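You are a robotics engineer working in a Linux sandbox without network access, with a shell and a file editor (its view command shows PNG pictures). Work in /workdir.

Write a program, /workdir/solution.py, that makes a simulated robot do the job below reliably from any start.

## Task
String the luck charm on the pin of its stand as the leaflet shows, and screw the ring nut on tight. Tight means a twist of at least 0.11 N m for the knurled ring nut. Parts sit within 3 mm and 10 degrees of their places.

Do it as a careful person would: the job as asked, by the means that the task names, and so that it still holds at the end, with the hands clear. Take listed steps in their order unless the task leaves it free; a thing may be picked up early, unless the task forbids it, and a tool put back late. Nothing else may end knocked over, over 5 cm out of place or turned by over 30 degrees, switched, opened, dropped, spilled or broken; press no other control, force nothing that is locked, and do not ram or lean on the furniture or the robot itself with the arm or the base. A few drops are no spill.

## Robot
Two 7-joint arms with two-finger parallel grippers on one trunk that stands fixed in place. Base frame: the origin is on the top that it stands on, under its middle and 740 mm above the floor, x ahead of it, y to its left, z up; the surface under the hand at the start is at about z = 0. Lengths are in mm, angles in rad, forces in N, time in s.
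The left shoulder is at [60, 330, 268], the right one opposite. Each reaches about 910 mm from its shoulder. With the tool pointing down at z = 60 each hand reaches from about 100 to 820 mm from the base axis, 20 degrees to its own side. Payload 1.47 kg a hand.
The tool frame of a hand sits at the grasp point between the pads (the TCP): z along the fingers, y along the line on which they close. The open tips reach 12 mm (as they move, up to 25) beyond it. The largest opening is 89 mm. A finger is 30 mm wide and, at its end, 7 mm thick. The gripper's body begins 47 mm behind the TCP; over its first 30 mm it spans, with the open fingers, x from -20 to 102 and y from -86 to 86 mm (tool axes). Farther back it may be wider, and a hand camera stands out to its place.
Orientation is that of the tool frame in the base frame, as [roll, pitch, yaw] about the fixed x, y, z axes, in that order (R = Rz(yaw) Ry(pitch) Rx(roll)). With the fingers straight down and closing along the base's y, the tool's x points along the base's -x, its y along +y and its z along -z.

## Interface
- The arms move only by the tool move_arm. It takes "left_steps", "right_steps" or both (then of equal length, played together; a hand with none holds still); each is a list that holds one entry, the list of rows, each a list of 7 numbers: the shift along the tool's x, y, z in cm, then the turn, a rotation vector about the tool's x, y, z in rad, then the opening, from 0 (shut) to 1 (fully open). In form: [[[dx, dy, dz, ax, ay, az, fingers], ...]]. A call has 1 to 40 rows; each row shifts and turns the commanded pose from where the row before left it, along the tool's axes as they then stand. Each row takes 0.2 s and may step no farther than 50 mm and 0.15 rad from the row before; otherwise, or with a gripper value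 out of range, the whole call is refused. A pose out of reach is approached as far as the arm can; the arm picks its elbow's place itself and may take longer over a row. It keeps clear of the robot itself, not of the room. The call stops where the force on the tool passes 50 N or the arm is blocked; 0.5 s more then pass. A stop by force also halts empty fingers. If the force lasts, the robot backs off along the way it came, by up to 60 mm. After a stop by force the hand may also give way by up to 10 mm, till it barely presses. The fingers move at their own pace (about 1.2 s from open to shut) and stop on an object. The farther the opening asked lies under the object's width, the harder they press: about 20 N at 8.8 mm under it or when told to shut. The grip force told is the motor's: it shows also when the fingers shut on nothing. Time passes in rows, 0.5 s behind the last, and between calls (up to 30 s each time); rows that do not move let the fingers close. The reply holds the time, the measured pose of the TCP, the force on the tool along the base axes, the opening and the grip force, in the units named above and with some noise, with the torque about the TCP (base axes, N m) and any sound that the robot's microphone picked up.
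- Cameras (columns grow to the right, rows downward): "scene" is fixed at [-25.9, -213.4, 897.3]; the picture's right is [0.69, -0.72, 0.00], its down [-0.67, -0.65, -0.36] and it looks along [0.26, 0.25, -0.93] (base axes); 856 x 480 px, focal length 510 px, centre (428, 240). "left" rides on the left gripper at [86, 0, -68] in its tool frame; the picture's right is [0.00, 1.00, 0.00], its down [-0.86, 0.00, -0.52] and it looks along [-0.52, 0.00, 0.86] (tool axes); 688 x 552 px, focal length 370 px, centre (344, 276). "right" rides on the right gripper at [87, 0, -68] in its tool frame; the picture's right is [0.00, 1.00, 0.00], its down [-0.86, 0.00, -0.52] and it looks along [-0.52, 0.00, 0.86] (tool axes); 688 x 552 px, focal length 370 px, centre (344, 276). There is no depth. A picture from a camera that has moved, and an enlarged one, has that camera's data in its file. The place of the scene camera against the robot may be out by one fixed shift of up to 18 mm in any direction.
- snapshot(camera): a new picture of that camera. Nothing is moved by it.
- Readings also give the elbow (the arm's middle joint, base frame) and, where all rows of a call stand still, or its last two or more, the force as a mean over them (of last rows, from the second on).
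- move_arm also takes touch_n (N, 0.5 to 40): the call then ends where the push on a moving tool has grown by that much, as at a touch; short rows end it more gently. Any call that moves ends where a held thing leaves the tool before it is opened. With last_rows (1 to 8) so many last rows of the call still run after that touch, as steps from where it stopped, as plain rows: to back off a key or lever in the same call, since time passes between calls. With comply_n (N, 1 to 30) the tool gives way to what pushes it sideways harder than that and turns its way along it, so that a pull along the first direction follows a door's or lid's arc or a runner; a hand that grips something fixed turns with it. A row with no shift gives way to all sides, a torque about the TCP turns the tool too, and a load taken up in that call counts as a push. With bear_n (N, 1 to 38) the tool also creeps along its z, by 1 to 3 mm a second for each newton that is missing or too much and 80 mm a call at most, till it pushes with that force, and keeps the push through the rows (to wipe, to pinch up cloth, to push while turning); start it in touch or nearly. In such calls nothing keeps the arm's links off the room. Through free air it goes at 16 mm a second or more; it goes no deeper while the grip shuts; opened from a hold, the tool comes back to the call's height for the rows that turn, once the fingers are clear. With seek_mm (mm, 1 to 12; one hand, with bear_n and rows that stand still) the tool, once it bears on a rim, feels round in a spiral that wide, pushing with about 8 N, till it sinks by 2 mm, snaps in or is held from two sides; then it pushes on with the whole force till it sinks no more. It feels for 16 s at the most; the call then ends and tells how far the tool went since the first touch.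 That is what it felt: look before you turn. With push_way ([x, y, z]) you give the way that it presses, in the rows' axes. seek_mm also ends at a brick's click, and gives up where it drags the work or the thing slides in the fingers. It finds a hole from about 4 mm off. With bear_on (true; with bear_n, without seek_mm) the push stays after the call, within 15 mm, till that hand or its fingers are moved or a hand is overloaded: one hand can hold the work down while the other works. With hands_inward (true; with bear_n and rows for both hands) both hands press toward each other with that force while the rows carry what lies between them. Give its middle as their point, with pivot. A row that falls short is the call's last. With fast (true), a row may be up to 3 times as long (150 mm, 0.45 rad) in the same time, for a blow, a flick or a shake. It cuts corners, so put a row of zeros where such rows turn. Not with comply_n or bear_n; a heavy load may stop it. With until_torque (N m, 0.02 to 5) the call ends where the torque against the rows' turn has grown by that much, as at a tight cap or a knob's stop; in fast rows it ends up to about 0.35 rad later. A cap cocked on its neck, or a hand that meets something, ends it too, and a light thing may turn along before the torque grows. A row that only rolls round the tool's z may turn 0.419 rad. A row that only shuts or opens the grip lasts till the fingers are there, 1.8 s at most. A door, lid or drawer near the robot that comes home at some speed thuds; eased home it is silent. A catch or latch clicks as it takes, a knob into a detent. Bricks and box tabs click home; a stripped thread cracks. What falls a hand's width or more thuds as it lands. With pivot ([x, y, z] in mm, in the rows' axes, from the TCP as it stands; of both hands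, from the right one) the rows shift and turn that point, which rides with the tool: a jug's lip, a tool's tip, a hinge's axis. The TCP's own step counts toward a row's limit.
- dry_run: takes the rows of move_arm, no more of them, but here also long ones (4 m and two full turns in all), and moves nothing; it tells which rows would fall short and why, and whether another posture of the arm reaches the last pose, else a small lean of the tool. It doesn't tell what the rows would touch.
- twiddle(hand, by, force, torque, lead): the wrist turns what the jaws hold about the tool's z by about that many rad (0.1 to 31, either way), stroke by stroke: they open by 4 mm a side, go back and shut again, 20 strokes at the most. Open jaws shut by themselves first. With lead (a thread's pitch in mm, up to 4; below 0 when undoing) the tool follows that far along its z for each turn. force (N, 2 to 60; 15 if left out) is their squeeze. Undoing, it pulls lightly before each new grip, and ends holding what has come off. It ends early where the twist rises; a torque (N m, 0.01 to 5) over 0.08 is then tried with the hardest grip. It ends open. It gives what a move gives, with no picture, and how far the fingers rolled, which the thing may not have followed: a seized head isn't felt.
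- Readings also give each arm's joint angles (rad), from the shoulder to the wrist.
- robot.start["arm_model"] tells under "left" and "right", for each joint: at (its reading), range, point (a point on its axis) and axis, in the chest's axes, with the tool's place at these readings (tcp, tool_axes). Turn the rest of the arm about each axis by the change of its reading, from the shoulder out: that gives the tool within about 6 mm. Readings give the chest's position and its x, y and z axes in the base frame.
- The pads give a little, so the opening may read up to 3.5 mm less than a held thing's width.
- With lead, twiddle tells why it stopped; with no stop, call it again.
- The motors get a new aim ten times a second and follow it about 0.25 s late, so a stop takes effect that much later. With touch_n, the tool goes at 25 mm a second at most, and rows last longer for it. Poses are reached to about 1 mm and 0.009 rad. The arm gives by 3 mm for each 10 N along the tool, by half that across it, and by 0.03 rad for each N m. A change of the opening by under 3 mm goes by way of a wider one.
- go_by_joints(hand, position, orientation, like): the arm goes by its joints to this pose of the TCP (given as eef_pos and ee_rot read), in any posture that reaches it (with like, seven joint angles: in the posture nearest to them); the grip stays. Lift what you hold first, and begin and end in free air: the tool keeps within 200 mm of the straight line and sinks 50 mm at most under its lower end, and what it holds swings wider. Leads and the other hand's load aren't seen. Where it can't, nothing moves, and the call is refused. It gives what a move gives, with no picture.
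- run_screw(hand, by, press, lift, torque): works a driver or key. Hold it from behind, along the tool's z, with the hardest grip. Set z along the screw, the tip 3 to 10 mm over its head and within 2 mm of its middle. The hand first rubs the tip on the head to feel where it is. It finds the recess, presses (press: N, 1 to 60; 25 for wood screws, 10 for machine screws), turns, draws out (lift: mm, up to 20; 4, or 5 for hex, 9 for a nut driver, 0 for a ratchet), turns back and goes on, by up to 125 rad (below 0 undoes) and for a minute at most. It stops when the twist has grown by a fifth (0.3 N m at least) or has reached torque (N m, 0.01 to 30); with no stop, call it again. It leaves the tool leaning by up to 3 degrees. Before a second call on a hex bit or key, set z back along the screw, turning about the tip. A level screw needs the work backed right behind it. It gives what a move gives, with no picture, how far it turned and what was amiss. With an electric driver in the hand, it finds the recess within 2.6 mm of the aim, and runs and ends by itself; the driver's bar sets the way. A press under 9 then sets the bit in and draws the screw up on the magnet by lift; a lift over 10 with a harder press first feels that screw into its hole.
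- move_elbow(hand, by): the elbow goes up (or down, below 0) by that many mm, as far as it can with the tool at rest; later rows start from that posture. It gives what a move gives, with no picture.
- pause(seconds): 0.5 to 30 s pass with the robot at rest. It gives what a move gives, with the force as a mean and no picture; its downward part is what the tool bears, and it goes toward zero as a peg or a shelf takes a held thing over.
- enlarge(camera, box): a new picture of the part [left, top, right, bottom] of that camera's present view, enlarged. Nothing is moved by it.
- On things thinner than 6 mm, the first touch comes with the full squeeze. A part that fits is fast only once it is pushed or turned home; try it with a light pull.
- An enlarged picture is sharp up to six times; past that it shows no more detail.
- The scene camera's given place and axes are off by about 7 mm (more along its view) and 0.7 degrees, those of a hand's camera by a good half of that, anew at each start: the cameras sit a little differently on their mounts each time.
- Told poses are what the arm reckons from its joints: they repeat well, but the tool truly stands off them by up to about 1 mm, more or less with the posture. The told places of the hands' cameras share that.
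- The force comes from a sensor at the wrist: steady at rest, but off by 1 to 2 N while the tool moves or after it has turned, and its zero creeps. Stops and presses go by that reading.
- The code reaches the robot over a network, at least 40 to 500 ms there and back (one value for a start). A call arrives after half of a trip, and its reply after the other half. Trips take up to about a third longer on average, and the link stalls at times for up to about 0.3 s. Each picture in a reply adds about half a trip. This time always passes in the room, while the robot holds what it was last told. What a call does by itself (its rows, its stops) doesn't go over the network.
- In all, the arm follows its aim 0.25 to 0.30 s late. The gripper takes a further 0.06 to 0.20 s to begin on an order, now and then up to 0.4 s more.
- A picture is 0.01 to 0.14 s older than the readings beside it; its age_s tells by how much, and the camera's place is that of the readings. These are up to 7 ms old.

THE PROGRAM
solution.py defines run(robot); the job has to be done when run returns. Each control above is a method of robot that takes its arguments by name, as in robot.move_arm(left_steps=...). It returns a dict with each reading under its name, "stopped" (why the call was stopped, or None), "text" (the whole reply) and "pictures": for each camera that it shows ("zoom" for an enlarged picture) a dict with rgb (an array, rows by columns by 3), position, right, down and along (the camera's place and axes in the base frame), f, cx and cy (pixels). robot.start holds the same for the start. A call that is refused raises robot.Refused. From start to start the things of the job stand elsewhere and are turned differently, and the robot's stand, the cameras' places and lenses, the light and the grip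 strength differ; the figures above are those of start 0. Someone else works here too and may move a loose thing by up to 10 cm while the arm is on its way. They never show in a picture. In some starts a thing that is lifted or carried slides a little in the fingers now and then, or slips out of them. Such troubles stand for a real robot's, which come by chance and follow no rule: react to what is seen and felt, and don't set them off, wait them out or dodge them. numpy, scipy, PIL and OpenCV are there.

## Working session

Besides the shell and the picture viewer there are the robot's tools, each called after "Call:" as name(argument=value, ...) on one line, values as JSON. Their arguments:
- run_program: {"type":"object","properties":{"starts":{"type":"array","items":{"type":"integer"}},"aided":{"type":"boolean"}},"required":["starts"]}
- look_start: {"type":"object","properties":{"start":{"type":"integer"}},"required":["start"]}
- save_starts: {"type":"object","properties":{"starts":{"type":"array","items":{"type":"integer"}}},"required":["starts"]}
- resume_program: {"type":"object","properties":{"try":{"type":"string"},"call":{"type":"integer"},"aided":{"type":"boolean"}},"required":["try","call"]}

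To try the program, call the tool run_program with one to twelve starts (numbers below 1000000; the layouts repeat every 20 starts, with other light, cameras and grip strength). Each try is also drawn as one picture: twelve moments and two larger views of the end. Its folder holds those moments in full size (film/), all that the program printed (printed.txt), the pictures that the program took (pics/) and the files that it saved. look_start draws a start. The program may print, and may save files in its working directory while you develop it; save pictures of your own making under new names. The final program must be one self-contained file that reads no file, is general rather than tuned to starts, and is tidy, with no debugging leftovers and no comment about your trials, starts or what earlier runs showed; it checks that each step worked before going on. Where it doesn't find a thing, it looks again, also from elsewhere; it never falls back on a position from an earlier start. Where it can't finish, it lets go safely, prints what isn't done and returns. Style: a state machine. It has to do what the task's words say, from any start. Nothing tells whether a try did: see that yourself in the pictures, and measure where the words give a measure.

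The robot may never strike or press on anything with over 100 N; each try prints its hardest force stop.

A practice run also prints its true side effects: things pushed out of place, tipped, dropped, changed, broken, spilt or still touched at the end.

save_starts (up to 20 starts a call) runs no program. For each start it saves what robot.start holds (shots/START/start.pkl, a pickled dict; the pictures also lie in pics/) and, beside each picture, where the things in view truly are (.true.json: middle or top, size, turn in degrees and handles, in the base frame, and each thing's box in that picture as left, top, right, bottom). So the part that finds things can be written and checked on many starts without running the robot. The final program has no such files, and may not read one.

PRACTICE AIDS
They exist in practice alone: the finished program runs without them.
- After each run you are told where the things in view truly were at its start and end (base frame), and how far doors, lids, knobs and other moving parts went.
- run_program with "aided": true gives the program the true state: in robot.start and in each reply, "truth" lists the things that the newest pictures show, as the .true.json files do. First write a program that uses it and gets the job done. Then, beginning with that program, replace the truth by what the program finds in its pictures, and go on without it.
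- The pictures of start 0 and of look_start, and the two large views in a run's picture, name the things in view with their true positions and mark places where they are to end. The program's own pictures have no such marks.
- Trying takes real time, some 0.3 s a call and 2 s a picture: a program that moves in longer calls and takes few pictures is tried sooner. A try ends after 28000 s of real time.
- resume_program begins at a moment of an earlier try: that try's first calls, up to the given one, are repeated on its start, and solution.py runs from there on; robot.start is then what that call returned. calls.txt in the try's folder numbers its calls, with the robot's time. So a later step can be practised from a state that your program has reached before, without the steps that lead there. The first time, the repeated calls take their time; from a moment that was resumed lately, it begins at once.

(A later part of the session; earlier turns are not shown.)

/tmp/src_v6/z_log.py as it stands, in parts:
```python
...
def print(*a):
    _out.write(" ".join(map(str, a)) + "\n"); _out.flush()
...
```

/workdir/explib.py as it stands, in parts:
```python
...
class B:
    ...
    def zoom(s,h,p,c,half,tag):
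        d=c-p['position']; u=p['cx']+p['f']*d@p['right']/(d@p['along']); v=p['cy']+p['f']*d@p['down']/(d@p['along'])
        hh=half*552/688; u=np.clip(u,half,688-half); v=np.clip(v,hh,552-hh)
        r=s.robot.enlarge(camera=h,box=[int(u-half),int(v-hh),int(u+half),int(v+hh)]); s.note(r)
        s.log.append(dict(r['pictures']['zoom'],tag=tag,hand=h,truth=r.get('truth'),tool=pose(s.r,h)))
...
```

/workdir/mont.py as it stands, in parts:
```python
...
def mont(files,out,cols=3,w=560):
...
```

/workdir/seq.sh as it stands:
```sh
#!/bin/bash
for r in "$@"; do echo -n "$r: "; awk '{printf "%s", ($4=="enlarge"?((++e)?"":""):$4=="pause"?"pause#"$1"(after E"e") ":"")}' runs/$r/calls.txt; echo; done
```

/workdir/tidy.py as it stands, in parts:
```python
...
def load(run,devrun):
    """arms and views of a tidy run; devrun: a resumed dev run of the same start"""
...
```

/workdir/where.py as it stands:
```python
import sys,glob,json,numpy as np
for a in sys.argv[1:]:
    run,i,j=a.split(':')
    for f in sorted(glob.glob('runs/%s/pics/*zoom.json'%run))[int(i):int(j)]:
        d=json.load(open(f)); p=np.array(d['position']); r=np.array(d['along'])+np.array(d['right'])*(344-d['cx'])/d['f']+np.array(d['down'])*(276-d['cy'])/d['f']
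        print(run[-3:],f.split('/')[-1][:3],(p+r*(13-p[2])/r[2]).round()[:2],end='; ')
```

Call:
run_program(starts=[1501,2603,3705,48109,59211,603316,714418,925514])

```text
start 1501: the program ran to its end; ended at 715 s after 398 calls; force stops 0; side effects: none; picture: runs/049_start1501/film.png
truly, at the start (base frame, mm): stringing stand middle [210.0, -61.0, 106.0], turned -95.0 degrees; rosewood bead middle [332.0, -105.0, 9.0], turned 30.0 degrees; large brass coin middle [235.0, -200.0, 19.0], turned -90.0 degrees; jade disc middle [305.0, -200.0, 23.0], turned -90.0 degrees; lacquer bead middle [264.0, 266.0, 13.0], turned -35.0 degrees; jade disc middle [305.0, -275.0, 23.0], turned -90.0 degrees; large brass coin middle [235.0, -275.0, 19.0], turned -90.0 degrees; porcelain bead middle [272.0, 121.0, 17.0], turned -115.0 degrees; knurled ring nut middle [162.0, -214.0, 19.0], turned -85.0 degrees; luck charm leaflet middle [474.0, -68.0, 133.0], turned -91.0 degrees; coin board middle [270.0, -265.0, 11.0], turned -90.0 degrees; amber bead middle [307.0, 82.0, 18.0], turned -89.0 degrees; bead board middle [270.0, 146.0, 4.0], turned -89.0 degrees
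truly, at the end (base frame, mm): stringing stand middle [210.0, -61.0, 106.0], turned -95.0 degrees; jade disc middle [210.0, -61.0, 143.0], turned -35.0 degrees; jade disc middle [211.0, -61.0, 178.0], turned -48.0 degrees; large brass coin middle [210.0, -61.0, 184.0], turned -63.0 degrees; porcelain bead middle [211.0, -60.0, 193.0], turned -142.0 degrees; knurled ring nut middle [210.0, -61.0, 221.0], turned 138.0 degrees; red t-shirt middle [149.0, 707.0, 43.0], its own corners (two of the hem, then the upper outer ends) [[68.0, 719.0, 7.0], [157.0, 734.0, 6.0], [168.0, 607.0, 6.0], [95.0, 783.0, 7.0]], the middle of its top edge [237.0, 647.0, 7.0], 16% lying open; coin board middle [270.0, -265.0, 11.0], turned -90.0 degrees; bamboo washing basket middle [50.0, 700.0, 38.0], turned -90.0 degrees; onyx bead middle [234.0, 210.0, 17.0], turned -89.0 degrees
Setback with the ring nut in PICK: the right arm was stopped in row 8 (right hand): the held thing left the tool; the commanded pose is now the measured one
The luck charm is strung, and the ring nut is tight.

start 2603: the program ran to its end; ended at 646 s after 363 calls; force stops 0; side effects: none; picture: runs/049_start2603/film.png
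truly, at the start (base frame, mm): stringing stand middle [184.0, 38.0, 106.0], turned 80.0 degrees; rosewood bead middle [270.0, 262.0, 17.0], turned -88.0 degrees; large brass coin middle [235.0, -100.0, 19.0], turned -90.0 degrees; jade disc middle [305.0, -100.0, 23.0], turned -90.0 degrees; lacquer bead middle [335.0, 95.0, 13.0], turned -131.0 degrees; jade disc middle [305.0, -175.0, 23.0], turned -90.0 degrees; large brass coin middle [235.0, -175.0, 19.0], turned -90.0 degrees; porcelain bead middle [367.0, 340.0, 9.0], turned 147.0 degrees; knurled ring nut middle [165.0, -121.0, 19.0], turned 29.0 degrees; luck charm leaflet middle [480.0, 35.0, 133.0], turned -90.0 degrees; coin board middle [270.0, -165.0, 11.0], turned -90.0 degrees; amber bead middle [292.0, 181.0, 18.0], turned -91.0 degrees; bead board middle [258.0, 247.0, 4.0], turned -91.0 degrees; onyx bead middle [224.0, 312.0, 17.0], turned -91.0 degrees
truly, at the end (base frame, mm): stringing stand middle [184.0, 38.0, 106.0], turned 80.0 degrees; rosewood bead middle [184.0, 38.0, 127.0], turned -163.0 degrees; jade disc middle [184.0, 39.0, 143.0], turned -64.0 degrees; lacquer bead middle [184.0, 37.0, 160.0], turned -152.0 degrees; jade disc middle [184.0, 37.0, 178.0], turned -38.0 degrees; large brass coin middle [184.0, 38.0, 184.0], turned -45.0 degrees; porcelain bead middle [184.0, 38.0, 193.0], turned 83.0 degrees; knurled ring nut middle [184.0, 38.0, 221.0], turned 41.0 degrees; onyx bead middle [224.0, 312.0, 17.0], turned -91.0 degrees; red t-shirt middle [149.0, 807.0, 43.0], its own corners (two of the hem, then the upper outer ends) [[68.0, 819.0, 7.0], [157.0, 834.0, 6.0], [168.0, 707.0, 6.0], [95.0, 883.0, 7.0]], the middle of its top edge [237.0, 747.0, 7.0], 16% lying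 open; bead board middle [258.0, 247.0, 4.0], turned -91.0 degrees; coin board middle [270.0, -165.0, 11.0], turned -90.0 degrees
The luck charm is strung, and the ring nut is tight.

start 3705: the program ran to its end; ended at 652 s after 354 calls; force stops 0; side effects: none; picture: runs/049_start3705/film.png
truly, at the start (base frame, mm): stringing stand middle [281.0, -116.0, 106.0], turned -84.0 degrees; rosewood bead middle [349.0, 73.0, 17.0], turned 74.0 degrees; large brass coin middle [285.0, -250.0, 19.0], turned -90.0 degrees; jade disc middle [355.0, -250.0, 23.0], turned -90.0 degrees; lacquer bead middle [338.0, 250.0, 13.0], turned 165.0 degrees; jade disc middle [355.0, -325.0, 23.0], turned -90.0 degrees; large brass coin middle [285.0, -325.0, 19.0], turned -90.0 degrees; porcelain bead middle [401.0, -135.0, 9.0], turned -41.0 degrees; knurled ring nut middle [293.0, -467.0, 19.0], turned 163.0 degrees; luck charm leaflet middle [530.0, -115.0, 133.0], turned -90.0 degrees; amber bead middle [337.0, 24.0, 18.0], turned -85.0 degrees; bead board middle [297.0, 86.0, 4.0], turned -85.0 degrees; onyx bead middle [257.0, 148.0, 17.0], turned -85.0 degrees; coin board middle [320.0, -315.0, 11.0], turned -90.0 degrees
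truly, at the end (base frame, mm): stringing stand middle [281.0, -116.0, 106.0], turned -84.0 degrees; rosewood bead middle [281.0, -115.0, 127.0], turned 59.0 degrees; jade disc middle [281.0, -116.0, 143.0], turned -69.0 degrees; lacquer bead middle [280.0, -115.0, 160.0], turned 126.0 degrees; jade disc middle [280.0, -116.0, 178.0], turned -56.0 degrees; large brass coin middle [281.0, -116.0, 184.0], turned -57.0 degrees; porcelain bead middle [280.0, -116.0, 193.0], turned -22.0 degrees; knurled ring nut middle [281.0, -116.0, 221.0], turned -166.0 degrees; red t-shirt middle [199.0, 657.0, 43.0], its own corners (two of the hem, then the upper outer ends) [[118.0, 669.0, 7.0], [207.0, 684.0, 6.0], [218.0, 557.0, 6.0], [145.0, 733.0, 7.0]], the middle of its top edge [287.0, 597.0, 7.0], 16% lying open; coin board middle [320.0, -315.0, 11.0], turned -90.0 degrees; bamboo washing basket middle [100.0, 650.0, 38.0], turned -90.0 degrees; checked towel middle [-6.0, 650.0, 22.0], its own corners [[-98.0, 749.0, 31.0], [-98.0, 543.0, 34.0], [89.0, 556.0, 6.0], [100.0, 767.0, 6.0]], 36% lying open
The luck charm is strung, and the ring nut is tight.

start 48109: the program ran to its end; ended at 818 s after 479 calls; force stops 0; side effects: none; picture: runs/049_start48109/film.png
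truly, at the start (base frame, mm): stringing stand middle [226.0, 188.0, 106.0], turned 101.0 degrees; rosewood bead middle [168.0, 457.0, 9.0], turned -132.0 degrees; large brass coin middle [235.0, 50.0, 19.0], turned -90.0 degrees; jade disc middle [305.0, 50.0, 23.0], turned -90.0 degrees; lacquer bead middle [339.0, 196.0, 13.0], turned 94.0 degrees; jade disc middle [305.0, -25.0, 23.0], turned -90.0 degrees; large brass coin middle [235.0, -25.0, 19.0], turned -90.0 degrees; porcelain bead middle [213.0, 395.0, 17.0], turned -62.0 degrees; knurled ring nut middle [359.0, -188.0, 19.0], turned -33.0 degrees; luck charm leaflet middle [477.0, 193.0, 133.0], turned -89.0 degrees; amber bead middle [317.0, 335.0, 18.0], turned -89.0 degrees; bead board middle [281.0, 400.0, 4.0], turned -89.0 degrees; onyx bead middle [245.0, 464.0, 17.0], turned -89.0 degrees; coin board middle [270.0, -15.0, 11.0], turned -90.0 degrees
truly, at the end (base frame, mm): stringing stand middle [226.0, 188.0, 106.0], turned 101.0 degrees; rosewood bead middle [226.0, 189.0, 127.0], turned 162.0 degrees; jade disc middle [226.0, 188.0, 143.0], turned -75.0 degrees; lacquer bead middle [226.0, 189.0, 160.0], turned 78.0 degrees; jade disc middle [226.0, 188.0, 178.0], turned 164.0 degrees; large brass coin middle [226.0, 188.0, 184.0], turned 156.0 degrees; porcelain bead middle [226.0, 189.0, 193.0], turned -107.0 degrees; knurled ring nut middle [226.0, 188.0, 221.0], turned 127.0 degrees; onyx bead middle [245.0, 464.0, 17.0], turned -89.0 degrees; bead board middle [281.0, 400.0, 4.0], turned -89.0 degrees; amber bead middle [317.0, 335.0, 18.0], turned -89.0 degrees; coin board middle [270.0, -15.0, 11.0], turned -90.0 degrees; luck charm leaflet middle [477.0, 193.0, 133.0], turned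 -89.0 degrees
Setback with the ring nut in FIND_PIN: the right arm was stopped (right hand): the held thing left the tool; the commanded pose is now the measured one
The luck charm is strung, and the ring nut is tight.

start 59211: the program ran to its end; ended at 636 s after 352 calls; force stops 0; side effects: none; picture: runs/049_start59211/film.png
truly, at the start (base frame, mm): stringing stand middle [289.0, -67.0, 106.0], turned 173.0 degrees; rosewood bead middle [374.0, 268.0, 9.0], turned -87.0 degrees; large brass coin middle [335.0, -200.0, 19.0], turned -90.0 degrees; jade disc middle [405.0, -200.0, 23.0], turned -90.0 degrees; lacquer bead middle [435.0, 149.0, 21.0], turned -94.0 degrees; jade disc middle [405.0, -275.0, 23.0], turned -90.0 degrees; large brass coin middle [335.0, -275.0, 19.0], turned -90.0 degrees; porcelain bead middle [411.0, -89.0, 9.0], turned 173.0 degrees; knurled ring nut middle [320.0, -428.0, 19.0], turned 146.0 degrees; luck charm leaflet middle [564.0, -80.0, 133.0], turned -89.0 degrees; amber bead middle [405.0, 70.0, 18.0], turned -90.0 degrees; bead board middle [370.0, 135.0, 4.0], turned -90.0 degrees; coin board middle [370.0, -265.0, 11.0], turned -90.0 degrees; onyx bead middle [335.0, 200.0, 17.0], turned -90.0 degrees
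truly, at the end (base frame, mm): stringing stand middle [289.0, -67.0, 106.0], turned 173.0 degrees; rosewood bead middle [289.0, -67.0, 127.0], turned -126.0 degrees; jade disc middle [289.0, -66.0, 143.0], turned -65.0 degrees; lacquer bead middle [289.0, -66.0, 160.0], turned -121.0 degrees; jade disc middle [289.0, -67.0, 178.0], turned -62.0 degrees; large brass coin middle [290.0, -66.0, 184.0], turned -59.0 degrees; porcelain bead middle [289.0, -67.0, 193.0], turned -179.0 degrees; knurled ring nut middle [289.0, -67.0, 221.0], turned -178.0 degrees; red t-shirt middle [249.0, 707.0, 43.0], its own corners (two of the hem, then the upper outer ends) [[168.0, 719.0, 7.0], [257.0, 734.0, 6.0], [268.0, 607.0, 6.0], [195.0, 783.0, 7.0]], the middle of its top edge [337.0, 647.0, 7.0], 16% lying open; bamboo washing basket middle [150.0, 700.0, 38.0], turned -90.0 degrees; coin board middle [370.0, -265.0, 11.0], turned -90.0 degrees; checked towel middle [44.0, 700.0, 22.0], its own corners [[-48.0, 799.0, 31.0], [-48.0, 593.0, 34.0], [139.0, 606.0, 6.0], [150.0, 817.0, 6.0]], 36% lying open; onyx bead middle [335.0, 200.0, 17.0], turned -90.0 degrees
The luck charm is strung, and the ring nut is tight.

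start 603316: the program ran to its end; ended at 746 s after 415 calls; force stops 0; side effects: none; picture: runs/049_start603316/film.png
truly, at the start (base frame, mm): stringing stand middle [173.0, 79.0, 106.0], turned -81.0 degrees; rosewood bead middle [335.0, 365.0, 9.0], turned -141.0 degrees; large brass coin middle [185.0, -50.0, 19.0], turned -90.0 degrees; jade disc middle [255.0, -50.0, 23.0], turned -90.0 degrees; lacquer bead middle [284.0, 420.0, 13.0], turned -96.0 degrees; jade disc middle [255.0, -125.0, 23.0], turned -90.0 degrees; large brass coin middle [185.0, -125.0, 19.0], turned -90.0 degrees; porcelain bead middle [250.0, 336.0, 17.0], turned -18.0 degrees; knurled ring nut middle [180.0, -175.0, 27.0], turned 111.0 degrees; luck charm leaflet middle [430.0, 85.0, 133.0], turned -90.0 degrees; amber bead middle [255.0, 220.0, 18.0], turned -90.0 degrees; bead board middle [220.0, 285.0, 4.0], turned -90.0 degrees; coin board middle [220.0, -115.0, 11.0], turned -90.0 degrees
truly, at the end (base frame, mm): stringing stand middle [173.0, 79.0, 106.0], turned -81.0 degrees; rosewood bead middle [172.0, 79.0, 127.0], turned -139.0 degrees; jade disc middle [173.0, 80.0, 143.0], turned -58.0 degrees; lacquer bead middle [172.0, 80.0, 160.0], turned -176.0 degrees; jade disc middle [173.0, 79.0, 178.0], turned -48.0 degrees; large brass coin middle [173.0, 79.0, 184.0], turned -40.0 degrees; porcelain bead middle [173.0, 80.0, 193.0], turned -67.0 degrees; knurled ring nut middle [173.0, 79.0, 221.0], turned 69.0 degrees; onyx bead middle [185.0, 350.0, 17.0], turned -90.0 degrees; bead board middle [220.0, 285.0, 4.0], turned -90.0 degrees; amber bead middle [255.0, 220.0, 18.0], turned -90.0 degrees; coin board middle [220.0, -115.0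, 11.0], turned -90.0 degrees
Setback with the rosewood bead in PICK: the fingers have shut to 14 mm
The luck charm is strung, and the ring nut is tight.

start 714418: the program ran to its end; ended at 718 s after 366 calls; force stops 0; side effects: none; picture: runs/049_start714418/film.png
truly, at the start (base frame, mm): stringing stand middle [284.0, 85.0, 106.0], turned -109.0 degrees; rosewood bead middle [135.0, 146.0, 9.0], turned 43.0 degrees; large brass coin middle [235.0, -50.0, 19.0], turned -90.0 degrees; jade disc middle [305.0, -50.0, 23.0], turned -90.0 degrees; lacquer bead middle [351.0, 224.0, 13.0], turned 14.0 degrees; jade disc middle [305.0, -125.0, 23.0], turned -90.0 degrees; large brass coin middle [235.0, -125.0, 19.0], turned -90.0 degrees; porcelain bead middle [380.0, 387.0, 9.0], turned 29.0 degrees; knurled ring nut middle [307.0, -189.0, 27.0], turned 46.0 degrees; luck charm leaflet middle [480.0, 85.0, 133.0], turned -90.0 degrees; amber bead middle [293.0, 249.0, 18.0], turned -88.0 degrees; bead board middle [256.0, 313.0, 4.0], turned -88.0 degrees; coin board middle [270.0, -115.0, 11.0], turned -90.0 degrees; onyx bead middle [218.0, 376.0, 17.0], turned -88.0 degrees
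truly, at the end (base frame, mm): stringing stand middle [284.0, 85.0, 106.0], turned -109.0 degrees; jade disc middle [284.0, 85.0, 143.0], turned -69.0 degrees; lacquer bead middle [284.0, 85.0, 160.0], turned 43.0 degrees; jade disc middle [284.0, 85.0, 178.0], turned -47.0 degrees; large brass coin middle [284.0, 86.0, 184.0], turned -62.0 degrees; porcelain bead middle [284.0, 85.0, 193.0], turned -24.0 degrees; knurled ring nut middle [284.0, 85.0, 221.0], turned 55.0 degrees; onyx bead middle [218.0, 376.0, 17.0], turned -88.0 degrees; bead board middle [256.0, 313.0, 4.0], turned -88.0 degrees; amber bead middle [293.0, 249.0, 18.0], turned -88.0 degrees; coin board middle [270.0, -115.0, 11.0], turned -90.0 degrees
The luck charm is strung, and the ring nut is tight.

start 925514: the program ran to its end; ended at 777 s after 405 calls; force stops 0; side effects: none; picture: runs/049_start925514/film.png
truly, at the start (base frame, mm): stringing stand middle [172.0, -1.0, 106.0], turned -91.0 degrees; rosewood bead middle [125.0, 136.0, 9.0], turned 171.0 degrees; large brass coin middle [185.0, -150.0, 19.0], turned -90.0 degrees; jade disc middle [255.0, -150.0, 23.0], turned -90.0 degrees; lacquer bead middle [344.0, 274.0, 13.0], turned 102.0 degrees; jade disc middle [255.0, -225.0, 23.0], turned -90.0 degrees; large brass coin middle [185.0, -225.0, 19.0], turned -90.0 degrees; porcelain bead middle [237.0, 168.0, 17.0], turned 132.0 degrees; knurled ring nut middle [313.0, -258.0, 19.0], turned 126.0 degrees; luck charm leaflet middle [418.0, -4.0, 133.0], turned -87.0 degrees; amber bead middle [255.0, 120.0, 18.0], turned -90.0 degrees; bead board middle [220.0, 185.0, 4.0], turned -90.0 degrees; onyx bead middle [185.0, 250.0, 17.0], turned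 -90.0 degrees; coin board middle [220.0, -215.0, 11.0], turned -90.0 degrees
truly, at the end (base frame, mm): stringing stand middle [172.0, -1.0, 106.0], turned -91.0 degrees; jade disc middle [172.0, -1.0, 143.0], turned -18.0 degrees; jade disc middle [172.0, -1.0, 178.0], turned -55.0 degrees; large brass coin middle [172.0, -2.0, 184.0], turned -76.0 degrees; porcelain bead middle [172.0, -1.0, 193.0], turned 62.0 degrees; knurled ring nut middle [172.0, -1.0, 221.0], turned 149.0 degrees; red t-shirt middle [99.0, 757.0, 43.0], its own corners (two of the hem, then the upper outer ends) [[18.0, 769.0, 7.0], [107.0, 784.0, 6.0], [118.0, 657.0, 6.0], [45.0, 833.0, 7.0]], the middle of its top edge [187.0, 697.0, 7.0], 16% lying open; onyx bead middle [185.0, 250.0, 17.0], turned -90.0 degrees; coin board middle [220.0, -215.0, 11.0], turned -90.0 degrees
Setback with the lacquer bead in APPROACH: it is not where it was
The luck charm is strung, and the ring nut is tight.
```

```bash
cd /workdir && python3 - <<'EOF'
import glob,cv2,mont,json,numpy as np
ims=[]
for r in ('046_start405','047_start411','048_start250507','049_start1501','049_start48109'):
    L=[l.split() for l in open(f'runs/{r}/calls.txt')]; L=[l for l in L if len(l)>3 and l[0].isdigit()]
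    k=[i for i,l in enumerate(L) if l[3]=='pause'][-1]; n=sum(l[3]=='enlarge' for l in L[:k])
    print(r,' '.join(f'{l[3]}@{l[1]}' for l in L[k-8:k+1]))
    F=sorted(glob.glob(f'runs/{r}/pics/*zoom.png'),key=lambda f:int(f.split('/')[-1].split('_')[0]))
    for f in F[n-2:n+3]:
        im=cv2.imread(f); d=json.load(open(f[:-4]+'.json')); p=np.array(d['position']); ray=np.array(d['along'])+np.array(d['right'])*(344-d['cx'])/d['f']+np.array(d['down'])*(276-d['cy'])/d['f']
        cv2.putText(im,r.split('start')[1]+' '+str((p+ray*(13-p[2])/ray[2]).round()[:2]),(5,45),0,1.4,(0,255,255),3); ims.append(im)
mont.mont(ims,'v/m.png',5,270)
EOF
```

```text
046_start405 move_arm@451.2 enlarge@451.3 dry_run@451.6 dry_run@451.7 dry_run@451.8 dry_run@452.0 dry_run@452.1 move_arm@455.2 pause@457.8
047_start411 enlarge@549.7 dry_run@550.1 dry_run@550.3 dry_run@550.4 dry_run@550.6 dry_run@550.8 move_arm@553.9 go_by_joints@556.1 pause@558.7
048_start250507 move_arm@458.9 enlarge@459.0 dry_run@459.2 dry_run@459.3 dry_run@459.4 dry_run@459.5 dry_run@459.6 move_arm@461.6 pause@464.2
049_start1501 move_arm@426.0 enlarge@426.1 dry_run@430.5 move_arm@431.5 move_arm@434.1 move_arm@436.3 move_arm@437.7 move_arm@440.2 pause@442.7
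049_start48109 dry_run@503.9 dry_run@504.1 dry_run@504.3 dry_run@504.5 dry_run@504.8 dry_run@505.0 move_arm@508.1 go_by_joints@511.4 pause@514.1
```

View /workdir/v/m.png

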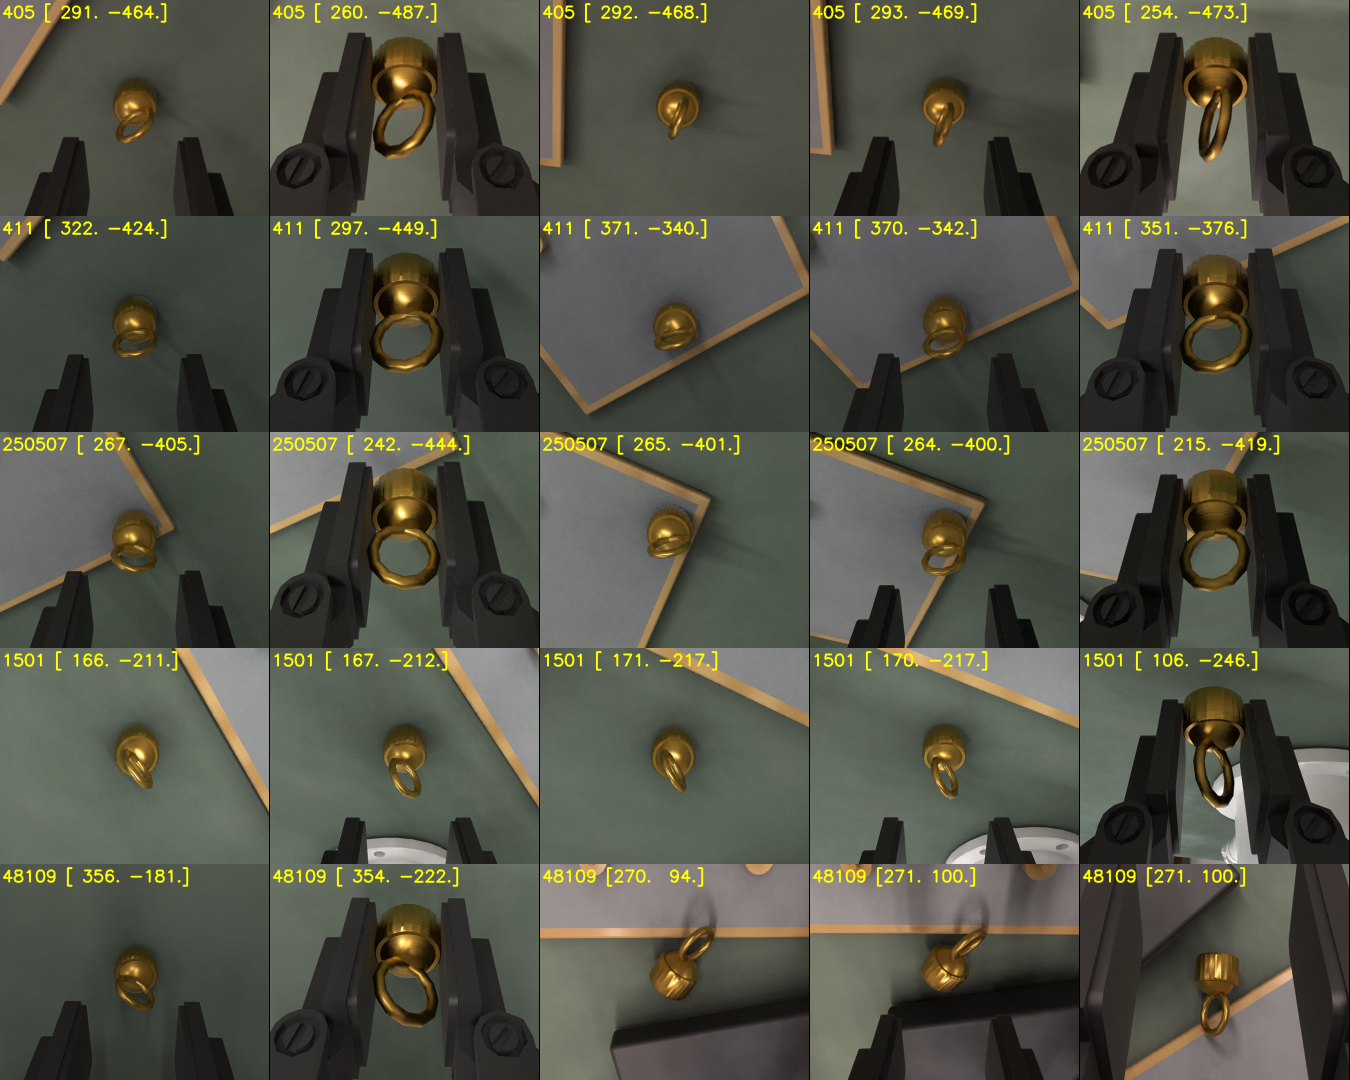

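```bash
cd /workdir && n=$(./seq.sh 049_start603316 | sed 's/.*after E\([0-9]*\).*/\1/'); python3 where.py 049_start603316:$((n-2)):$((n+2)); echo; cmp solution.py /tmp/final_v6.py && echo same
```

```text
316 042 [334. 368.]; 316 046 [334. 367.]; 316 096 [404. 338.]; 316 099 [403. 336.]; 
same
```

Call:
run_program(starts=[11100,22204,33306,44408,55512,66615,77717,88819])

```text
start 11100: the program ran to its end; ended at 962 s after 512 calls; force stops 0; side effects: none; picture: runs/050_start11100/film.png
truly, at the start (base frame, mm): stringing stand middle [245.0, -15.0, 106.0], turned 168.0 degrees; rosewood bead middle [367.0, 256.0, 9.0], turned -83.0 degrees; large brass coin middle [235.0, -150.0, 19.0], turned -90.0 degrees; jade disc middle [305.0, -150.0, 23.0], turned -90.0 degrees; lacquer bead middle [285.0, 221.0, 21.0], turned 12.0 degrees; jade disc middle [305.0, -225.0, 23.0], turned -90.0 degrees; large brass coin middle [235.0, -225.0, 19.0], turned -90.0 degrees; porcelain bead middle [173.0, 255.0, 9.0], turned 151.0 degrees; knurled ring nut middle [351.0, -90.0, 19.0], turned 176.0 degrees; luck charm leaflet middle [477.0, -54.0, 133.0], turned -90.0 degrees; amber bead middle [308.0, 149.0, 18.0], turned -92.0 degrees; coin board middle [270.0, -215.0, 11.0], turned -90.0 degrees; bead board middle [275.0, 215.0, 4.0], turned -92.0 degrees; onyx bead middle [243.0, 281.0, 17.0], turned -92.0 degrees
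truly, at the end (base frame, mm): stringing stand middle [245.0, -15.0, 106.0], turned 168.0 degrees; rosewood bead middle [245.0, -15.0, 127.0], turned -64.0 degrees; large brass coin middle [245.0, -14.0, 137.0], turned -49.0 degrees; jade disc middle [245.0, -15.0, 143.0], turned -44.0 degrees; jade disc middle [244.0, -15.0, 178.0], turned -34.0 degrees; large brass coin middle [244.0, -15.0, 184.0], turned -56.0 degrees; porcelain bead middle [245.0, -14.0, 193.0], turned 129.0 degrees; knurled ring nut middle [245.0, -15.0, 221.0], turned 118.0 degrees; red t-shirt middle [149.0, 757.0, 43.0], its own corners (two of the hem, then the upper outer ends) [[68.0, 769.0, 7.0], [157.0, 784.0, 6.0], [168.0, 657.0, 6.0], [95.0, 833.0, 7.0]], the middle of its top edge [237.0, 697.0, 7.0], 16% lying open; onyx bead middle [243.0, 281.0, 17.0], turned -92.0 degrees; coin board middle [270.0, -215.0, 11.0], turned -90.0 degrees; bamboo washing basket middle [50.0, 750.0, 38.0], turned -90.0 degrees; bead board middle [275.0, 215.0, 4.0], turned -92.0 degrees
Setback with the rosewood bead in APPROACH: it is not where it was
Setback with the rosewood bead in THREAD: it has turned in the fingers
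Setback with the rosewood bead in PUT_DOWN: the left arm was stopped in row 32 (left hand): the held thing left the tool; the commanded pose is now the measured one
The luck charm is strung, and the ring nut is tight.

start 22204: the program ran to its end; ended at 651 s after 353 calls; force stops 0; side effects: none; picture: runs/050_start22204/film.png
truly, at the start (base frame, mm): stringing stand middle [239.0, -16.0, 106.0], turned -96.0 degrees; rosewood bead middle [204.0, 208.0, 17.0], turned -104.0 degrees; large brass coin middle [235.0, -150.0, 19.0], turned -90.0 degrees; jade disc middle [305.0, -150.0, 23.0], turned -90.0 degrees; lacquer bead middle [297.0, 263.0, 21.0], turned -119.0 degrees; jade disc middle [305.0, -225.0, 23.0], turned -90.0 degrees; large brass coin middle [235.0, -225.0, 19.0], turned -90.0 degrees; porcelain bead middle [349.0, 75.0, 9.0], turned 36.0 degrees; knurled ring nut middle [353.0, -2.0, 19.0], turned -69.0 degrees; luck charm leaflet middle [480.0, -15.0, 133.0], turned -90.0 degrees; amber bead middle [301.0, 165.0, 18.0], turned -77.0 degrees; coin board middle [270.0, -215.0, 11.0], turned -90.0 degrees; bead board middle [253.0, 221.0, 4.0], turned -77.0 degrees; onyx bead middle [204.0, 277.0, 17.0], turned -77.0 degrees
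truly, at the end (base frame, mm): stringing stand middle [239.0, -16.0, 106.0], turned -96.0 degrees; rosewood bead middle [240.0, -15.0, 127.0], turned -114.0 degrees; jade disc middle [239.0, -16.0, 143.0], turned -53.0 degrees; lacquer bead middle [240.0, -15.0, 160.0], turned -179.0 degrees; jade disc middle [239.0, -16.0, 178.0], turned -41.0 degrees; large brass coin middle [239.0, -15.0, 184.0], turned -56.0 degrees; porcelain bead middle [240.0, -16.0, 193.0], turned 34.0 degrees; knurled ring nut middle [239.0, -16.0, 221.0], turned -91.0 degrees; red t-shirt middle [149.0, 757.0, 43.0], its own corners (two of the hem, then the upper outer ends) [[68.0, 769.0, 7.0], [157.0, 784.0, 6.0], [168.0, 657.0, 6.0], [95.0, 833.0, 7.0]], the middle of its top edge [237.0, 697.0, 7.0], 16% lying open; onyx bead middle [204.0, 277.0, 17.0], turned -77.0 degrees; coin board middle [271.0, -215.0, 11.0], turned -90.0 degrees; bamboo washing basket middle [50.0, 750.0, 38.0], turned -90.0 degrees; bead board middle [253.0, 221.0, 4.0], turned -77.0 degrees
The luck charm is strung, and the ring nut is tight.

start 33306: the program ran to its end; ended at 750 s after 406 calls; force stops 0; side effects: none; picture: runs/050_start33306/film.png
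truly, at the start (base frame, mm): stringing stand middle [341.0, 40.0, 106.0], turned -91.0 degrees; rosewood bead middle [264.0, -95.0, 9.0], turned -38.0 degrees; large brass coin middle [335.0, -100.0, 19.0], turned -90.0 degrees; jade disc middle [405.0, -100.0, 23.0], turned -90.0 degrees; lacquer bead middle [241.0, 234.0, 13.0], turned -103.0 degrees; jade disc middle [405.0, -175.0, 23.0], turned -90.0 degrees; large brass coin middle [335.0, -175.0, 19.0], turned -90.0 degrees; porcelain bead middle [473.0, 326.0, 9.0], turned 143.0 degrees; knurled ring nut middle [456.0, -209.0, 21.0], turned -78.0 degrees; amber bead middle [405.0, 170.0, 18.0], turned -90.0 degrees; luck charm leaflet middle [569.0, 39.0, 133.0], turned -92.0 degrees; bead board middle [370.0, 235.0, 4.0], turned -90.0 degrees; onyx bead middle [335.0, 300.0, 17.0], turned -90.0 degrees; coin board middle [370.0, -165.0, 11.0], turned -90.0 degrees
truly, at the end (base frame, mm): stringing stand middle [341.0, 40.0, 106.0], turned -91.0 degrees; jade disc middle [341.0, 40.0, 143.0], turned -80.0 degrees; lacquer bead middle [341.0, 39.0, 160.0], turned -122.0 degrees; jade disc middle [342.0, 40.0, 178.0], turned -71.0 degrees; large brass coin middle [342.0, 40.0, 184.0], turned -56.0 degrees; porcelain bead middle [342.0, 40.0, 193.0], turned 107.0 degrees; knurled ring nut middle [341.0, 40.0, 221.0], turned -60.0 degrees; onyx bead middle [335.0, 300.0, 17.0], turned -90.0 degrees; bamboo washing basket middle [150.0, 800.0, 38.0], turned -90.0 degrees; bead board middle [370.0, 235.0, 4.0], turned -90.0 degrees; coin board middle [370.0, -165.0, 11.0], turned -90.0 degrees
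Setback with the rosewood bead in APPROACH: it is not where it was
The luck charm is strung, and the ring nut is tight.

start 44408: the program ran to its end; ended at 634 s after 355 calls; force stops 0; side effects: none; picture: runs/050_start44408/film.png
truly, at the start (base frame, mm): stringing stand middle [336.0, -79.0, 106.0], turned 89.0 degrees; rosewood bead middle [152.0, -187.0, 9.0], turned 93.0 degrees; large brass coin middle [291.0, -201.0, 19.0], turned -88.0 degrees; jade disc middle [361.0, -199.0, 23.0], turned -88.0 degrees; lacquer bead middle [399.0, 269.0, 13.0], turned -165.0 degrees; jade disc middle [363.0, -274.0, 23.0], turned -88.0 degrees; large brass coin middle [293.0, -276.0, 19.0], turned -88.0 degrees; porcelain bead middle [210.0, -95.0, 9.0], turned -31.0 degrees; luck charm leaflet middle [520.0, -57.0, 133.0], turned -89.0 degrees; amber bead middle [361.0, 70.0, 18.0], turned -82.0 degrees; bead board middle [317.0, 130.0, 4.0], turned -82.0 degrees; onyx bead middle [274.0, 189.0, 17.0], turned -82.0 degrees; coin board middle [328.0, -265.0, 11.0], turned -88.0 degrees
truly, at the end (base frame, mm): stringing stand middle [336.0, -79.0, 106.0], turned 89.0 degrees; jade disc middle [336.0, -79.0, 143.0], turned -71.0 degrees; lacquer bead middle [336.0, -79.0, 160.0], turned 172.0 degrees; jade disc middle [335.0, -79.0, 178.0], turned -67.0 degrees; large brass coin middle [336.0, -79.0, 184.0], turned -64.0 degrees; porcelain bead middle [336.0, -79.0, 193.0], turned -69.0 degrees; knurled ring nut middle [336.0, -79.0, 221.0], turned -5.0 degrees; red t-shirt middle [199.0, 707.0, 43.0], its own corners (two of the hem, then the upper outer ends) [[118.0, 719.0, 7.0], [207.0, 734.0, 6.0], [218.0, 607.0, 6.0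], [145.0, 783.0, 7.0]], the middle of its top edge [287.0, 647.0, 7.0], 16% lying open; bamboo washing basket middle [100.0, 700.0, 38.0], turned -90.0 degrees; coin board middle [328.0, -265.0, 11.0], turned -88.0 degrees; checked towel middle [-6.0, 700.0, 22.0], its own corners [[-98.0, 799.0, 31.0], [-98.0, 593.0, 34.0], [89.0, 606.0, 6.0], [100.0, 817.0, 6.0]], 36% lying open
The luck charm is strung, and the ring nut is tight.

start 55512: the program ran to its end; ended at 676 s after 362 calls; force stops 0; side effects: none; picture: runs/050_start55512/film.png
truly, at the start (base frame, mm): stringing stand middle [296.0, -56.0, 106.0], turned -95.0 degrees; rosewood bead middle [266.0, 142.0, 9.0], turned -92.0 degrees; large brass coin middle [335.0, -200.0, 19.0], turned -90.0 degrees; jade disc middle [405.0, -200.0, 23.0], turned -90.0 degrees; lacquer bead middle [410.0, 274.0, 13.0], turned -74.0 degrees; jade disc middle [405.0, -275.0, 23.0], turned -90.0 degrees; large brass coin middle [335.0, -275.0, 19.0], turned -90.0 degrees; porcelain bead middle [258.0, 59.0, 9.0], turned -85.0 degrees; knurled ring nut middle [356.0, -397.0, 19.0], turned 20.0 degrees; luck charm leaflet middle [566.0, -48.0, 133.0], turned -87.0 degrees; amber bead middle [405.0, 70.0, 18.0], turned -90.0 degrees; bead board middle [370.0, 135.0, 4.0], turned -90.0 degrees; onyx bead middle [335.0, 200.0, 17.0], turned -90.0 degrees; coin board middle [370.0, -265.0, 11.0], turned -90.0 degrees
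truly, at the end (base frame, mm): stringing stand middle [296.0, -56.0, 106.0], turned -95.0 degrees; rosewood bead middle [295.0, -56.0, 127.0], turned -131.0 degrees; jade disc middle [295.0, -56.0, 143.0], turned -67.0 degrees; lacquer bead middle [295.0, -56.0, 160.0], turned -105.0 degrees; jade disc middle [296.0, -56.0, 178.0], turned -62.0 degrees; large brass coin middle [296.0, -56.0, 184.0], turned -60.0 degrees; porcelain bead middle [296.0, -56.0, 193.0], turned -105.0 degrees; knurled ring nut middle [296.0, -56.0, 221.0], turned 47.0 degrees; red t-shirt middle [249.0, 707.0, 43.0], its own corners (two of the hem, then the upper outer ends) [[168.0, 719.0, 7.0], [257.0, 734.0, 6.0], [268.0, 607.0, 6.0], [195.0, 783.0, 7.0]], the middle of its top edge [337.0, 647.0, 7.0], 16% lying open; bamboo washing basket middle [150.0, 700.0, 38.0], turned -90.0 degrees; coin board middle [371.0, -265.0, 11.0], turned -90.0 degrees; checked towel middle [44.0, 700.0, 22.0], its own corners [[-48.0, 799.0, 31.0], [-48.0, 593.0, 34.0], [139.0, 606.0, 6.0], [150.0, 817.0, 6.0]], 36% lying open; onyx bead middle [335.0, 200.0, 17.0], turned -90.0 degrees
The luck charm is strung, and the ring nut is tight.

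start 66615: the program ran to its end; ended at 650 s after 355 calls; force stops 0; side effects: none; picture: runs/050_start66615/film.png
truly, at the start (base frame, mm): stringing stand middle [293.0, -63.0, 106.0], turned -88.0 degrees; rosewood bead middle [206.0, 109.0, 9.0], turned 176.0 degrees; large brass coin middle [285.0, -200.0, 19.0], turned -90.0 degrees; jade disc middle [355.0, -200.0, 23.0], turned -90.0 degrees; lacquer bead middle [224.0, 187.0, 13.0], turned 67.0 degrees; jade disc middle [355.0, -275.0, 23.0], turned -90.0 degrees; large brass coin middle [285.0, -275.0, 19.0], turned -90.0 degrees; porcelain bead middle [364.0, 265.0, 9.0], turned -169.0 degrees; luck charm leaflet middle [518.0, -116.0, 133.0], turned -88.0 degrees; amber bead middle [355.0, 70.0, 18.0], turned -90.0 degrees; bead board middle [320.0, 135.0, 4.0], turned -90.0 degrees; coin board middle [320.0, -265.0, 11.0], turned -90.0 degrees; onyx bead middle [285.0, 200.0, 17.0], turned -90.0 degrees
truly, at the end (base frame, mm): stringing stand middle [293.0, -63.0, 106.0], turned -88.0 degrees; rosewood bead middle [293.0, -63.0, 127.0], turned 139.0 degrees; jade disc middle [293.0, -63.0, 143.0], turned -50.0 degrees; lacquer bead middle [293.0, -63.0, 160.0], turned 73.0 degrees; jade disc middle [292.0, -63.0, 178.0], turned -62.0 degrees; large brass coin middle [292.0, -62.0, 184.0], turned -44.0 degrees; porcelain bead middle [293.0, -63.0, 193.0], turned 141.0 degrees; knurled ring nut middle [293.0, -63.0, 221.0], turned -47.0 degrees; red t-shirt middle [199.0, 707.0, 43.0], its own corners (two of the hem, then the upper outer ends) [[118.0, 719.0, 7.0], [207.0, 734.0, 6.0], [218.0, 607.0, 6.0], [145.0, 783.0, 7.0]], the middle of its top edge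 [287.0, 647.0, 7.0], 16% lying open; bamboo washing basket middle [100.0, 700.0, 38.0], turned -90.0 degrees; coin board middle [320.0, -265.0, 11.0], turned -90.0 degrees; onyx bead middle [285.0, 200.0, 17.0], turned -90.0 degrees
The luck charm is strung, and the ring nut is tight.

start 77717: the program ran to its end; ended at 755 s after 395 calls; force stops 0; side effects: none; picture: runs/050_start77717/film.png
truly, at the start (base frame, mm): stringing stand middle [309.0, 46.0, 106.0], turned -179.0 degrees; rosewood bead middle [256.0, -98.0, 9.0], turned -55.0 degrees; large brass coin middle [335.0, -100.0, 19.0], turned -90.0 degrees; jade disc middle [405.0, -100.0, 23.0], turned -90.0 degrees; lacquer bead middle [501.0, 320.0, 13.0], turned 164.0 degrees; jade disc middle [405.0, -175.0, 23.0], turned -90.0 degrees; large brass coin middle [335.0, -175.0, 19.0], turned -90.0 degrees; porcelain bead middle [251.0, 197.0, 9.0], turned -175.0 degrees; knurled ring nut middle [420.0, 31.0, 19.0], turned 87.0 degrees; amber bead middle [385.0, 194.0, 18.0], turned -89.0 degrees; bead board middle [349.0, 259.0, 4.0], turned -89.0 degrees; coin board middle [370.0, -165.0, 11.0], turned -90.0 degrees; onyx bead middle [313.0, 323.0, 17.0], turned -89.0 degrees; luck charm leaflet middle [574.0, 7.0, 133.0], turned -91.0 degrees
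truly, at the end (base frame, mm): stringing stand middle [309.0, 46.0, 106.0], turned -179.0 degrees; jade disc middle [310.0, 46.0, 143.0], turned -77.0 degrees; lacquer bead middle [310.0, 46.0, 160.0], turned -97.0 degrees; jade disc middle [309.0, 46.0, 178.0], turned -67.0 degrees; large brass coin middle [310.0, 46.0, 184.0], turned -51.0 degrees; porcelain bead middle [309.0, 47.0, 193.0], turned -164.0 degrees; knurled ring nut middle [309.0, 46.0, 221.0], turned 62.0 degrees; onyx bead middle [313.0, 323.0, 17.0], turned -89.0 degrees; bamboo washing basket middle [150.0, 800.0, 38.0], turned -90.0 degrees; bead board middle [349.0, 259.0, 4.0], turned -89.0 degrees; coin board middle [370.0, -165.0, 11.0], turned -90.0 degrees
Setback with the lacquer bead in APPROACH: it is not where it was
The luck charm is strung, and the ring nut is tight.

start 88819: the program ran to its end; ended at 663 s after 375 calls; force stops 0; side effects: none; picture: runs/050_start88819/film.png
truly, at the start (base frame, mm): stringing stand middle [252.0, -13.0, 106.0], turned -12.0 degrees; rosewood bead middle [362.0, 286.0, 17.0], turned 17.0 degrees; large brass coin middle [335.0, -150.0, 19.0], turned -90.0 degrees; jade disc middle [405.0, -150.0, 23.0], turned -90.0 degrees; lacquer bead middle [375.0, 214.0, 21.0], turned 96.0 degrees; jade disc middle [405.0, -225.0, 23.0], turned -90.0 degrees; large brass coin middle [335.0, -225.0, 19.0], turned -90.0 degrees; porcelain bead middle [493.0, 263.0, 9.0], turned 90.0 degrees; knurled ring nut middle [456.0, -213.0, 19.0], turned -116.0 degrees; amber bead middle [408.0, 150.0, 18.0], turned -85.0 degrees; luck charm leaflet middle [580.0, -15.0, 133.0], turned -90.0 degrees; bead board middle [367.0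, 212.0, 4.0], turned -85.0 degrees; coin board middle [370.0, -215.0, 11.0], turned -90.0 degrees; onyx bead middle [326.0, 273.0, 17.0], turned -85.0 degrees
truly, at the end (base frame, mm): stringing stand middle [252.0, -13.0, 106.0], turned -12.0 degrees; rosewood bead middle [252.0, -14.0, 127.0], turned -8.0 degrees; jade disc middle [252.0, -13.0, 143.0], turned -65.0 degrees; lacquer bead middle [252.0, -13.0, 160.0], turned 60.0 degrees; jade disc middle [252.0, -13.0, 178.0], turned -57.0 degrees; large brass coin middle [252.0, -14.0, 184.0], turned -58.0 degrees; porcelain bead middle [252.0, -13.0, 193.0], turned 50.0 degrees; knurled ring nut middle [252.0, -13.0, 221.0], turned -155.0 degrees; bamboo washing basket middle [150.0, 750.0, 38.0], turned -90.0 degrees; onyx bead middle [326.0, 273.0, 17.0], turned -85.0 degrees; coin board middle [370.0, -215.0, 11.0], turned -90.0 degrees; bead board middle [367.0, 212.0, 4.0], turned -85.0 degrees
The luck charm is strung, and the ring nut is tight.
```

```bash
cd /workdir && ./seq.sh 050_start11100; python3 - <<'EOF'
import glob,cv2,mont
def zs(r): return sorted(glob.glob(r+'/pics/*zoom.png'),key=lambda f:int(f.split('/')[-1].split('_')[0]))
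ims=[]
for k,f in enumerate(zs('runs/050_start11100')[:18]):
    im=cv2.imread(f); cv2.putText(im,'E%d'%(k+1),(5,55),0,2,(0,255,255),4); ims.append(im)
for r in sorted(glob.glob('runs/050_*'))+['runs/049_start%d'%n for n in (48109,603316,714418,925514)]:
    im=cv2.imread(zs(r)[-1]); cv2.putText(im,'end '+r.split('start')[1],(5,55),0,2,(0,255,255),4); ims.append(im)
mont.mont(ims,'v/m.png',6,230)
EOF
cmp solution.py /tmp/final_v6.py && echo same; grep -n -i -E "debug|truth|open\(|imread|imwrite|pickle|trial|earlier|start [0-9]|TODO" solution.py; grep -n "^import\|^from" solution.py; cat runs/0{46,47,48,49,50}_*/printed.txt | cut -c1-70 | sed 's/[0-9]\+/N/g' | sort | uniq -c; grep -l "left the tool" runs/0{46,47,48,49,50}_*/printed.txt | wc -l; grep -l -E "not where|have shut" runs/0{46,47,48,49,50}_*/printed.txt | wc -l
```

```text
050_start11100: pause#38(after E2) pause#97(after E8) pause#129(after E8) 
same
8:import heapq
9:from contextlib import suppress
10:from dataclasses import dataclass
11:from enum import Enum, auto
12:from functools import cached_property, lru_cache
13:from itertools import combinations, product
15:import cv2
16:import numpy as np
17:from scipy.optimize import least_squares
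18:from scipy.spatial.transform import Rotation
      1 Setback with the jade disc in FIND_PIN: the right arm was stopped (rig
      2 Setback with the lacquer bead in APPROACH: it is not where it was
      1 Setback with the porcelain bead in APPROACH: it is not where it was
      1 Setback with the porcelain bead in PICK: the fingers have shut to N m
      1 Setback with the ring nut in APPROACH: it is not where it was
      2 Setback with the ring nut in FIND_PIN: the right arm was stopped (righ
      2 Setback with the ring nut in FIND_PIN: the right arm was stopped in ro
      1 Setback with the ring nut in PICK: the right arm was stopped in row N 
      5 Setback with the rosewood bead in APPROACH: it is not where it was
      1 Setback with the rosewood bead in PICK: the fingers have shut to N mm
      1 Setback with the rosewood bead in PUT_DOWN: the left arm was stopped i
      1 Setback with the rosewood bead in THREAD: it has turned in the fingers
     40 The luck charm is strung, and the ring nut is tight.
7
11
```

View /workdir/v/m.png

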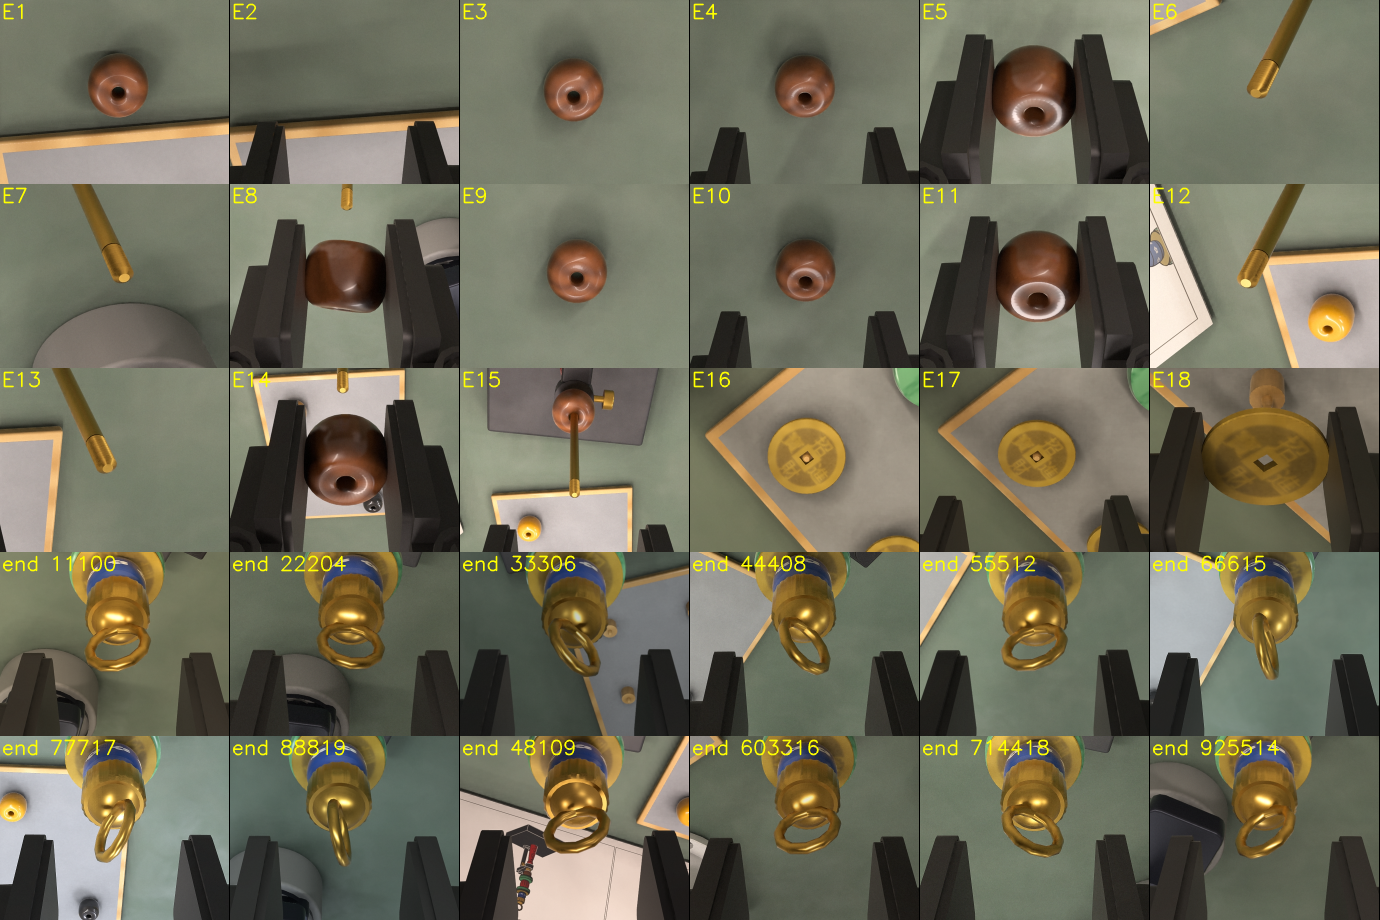

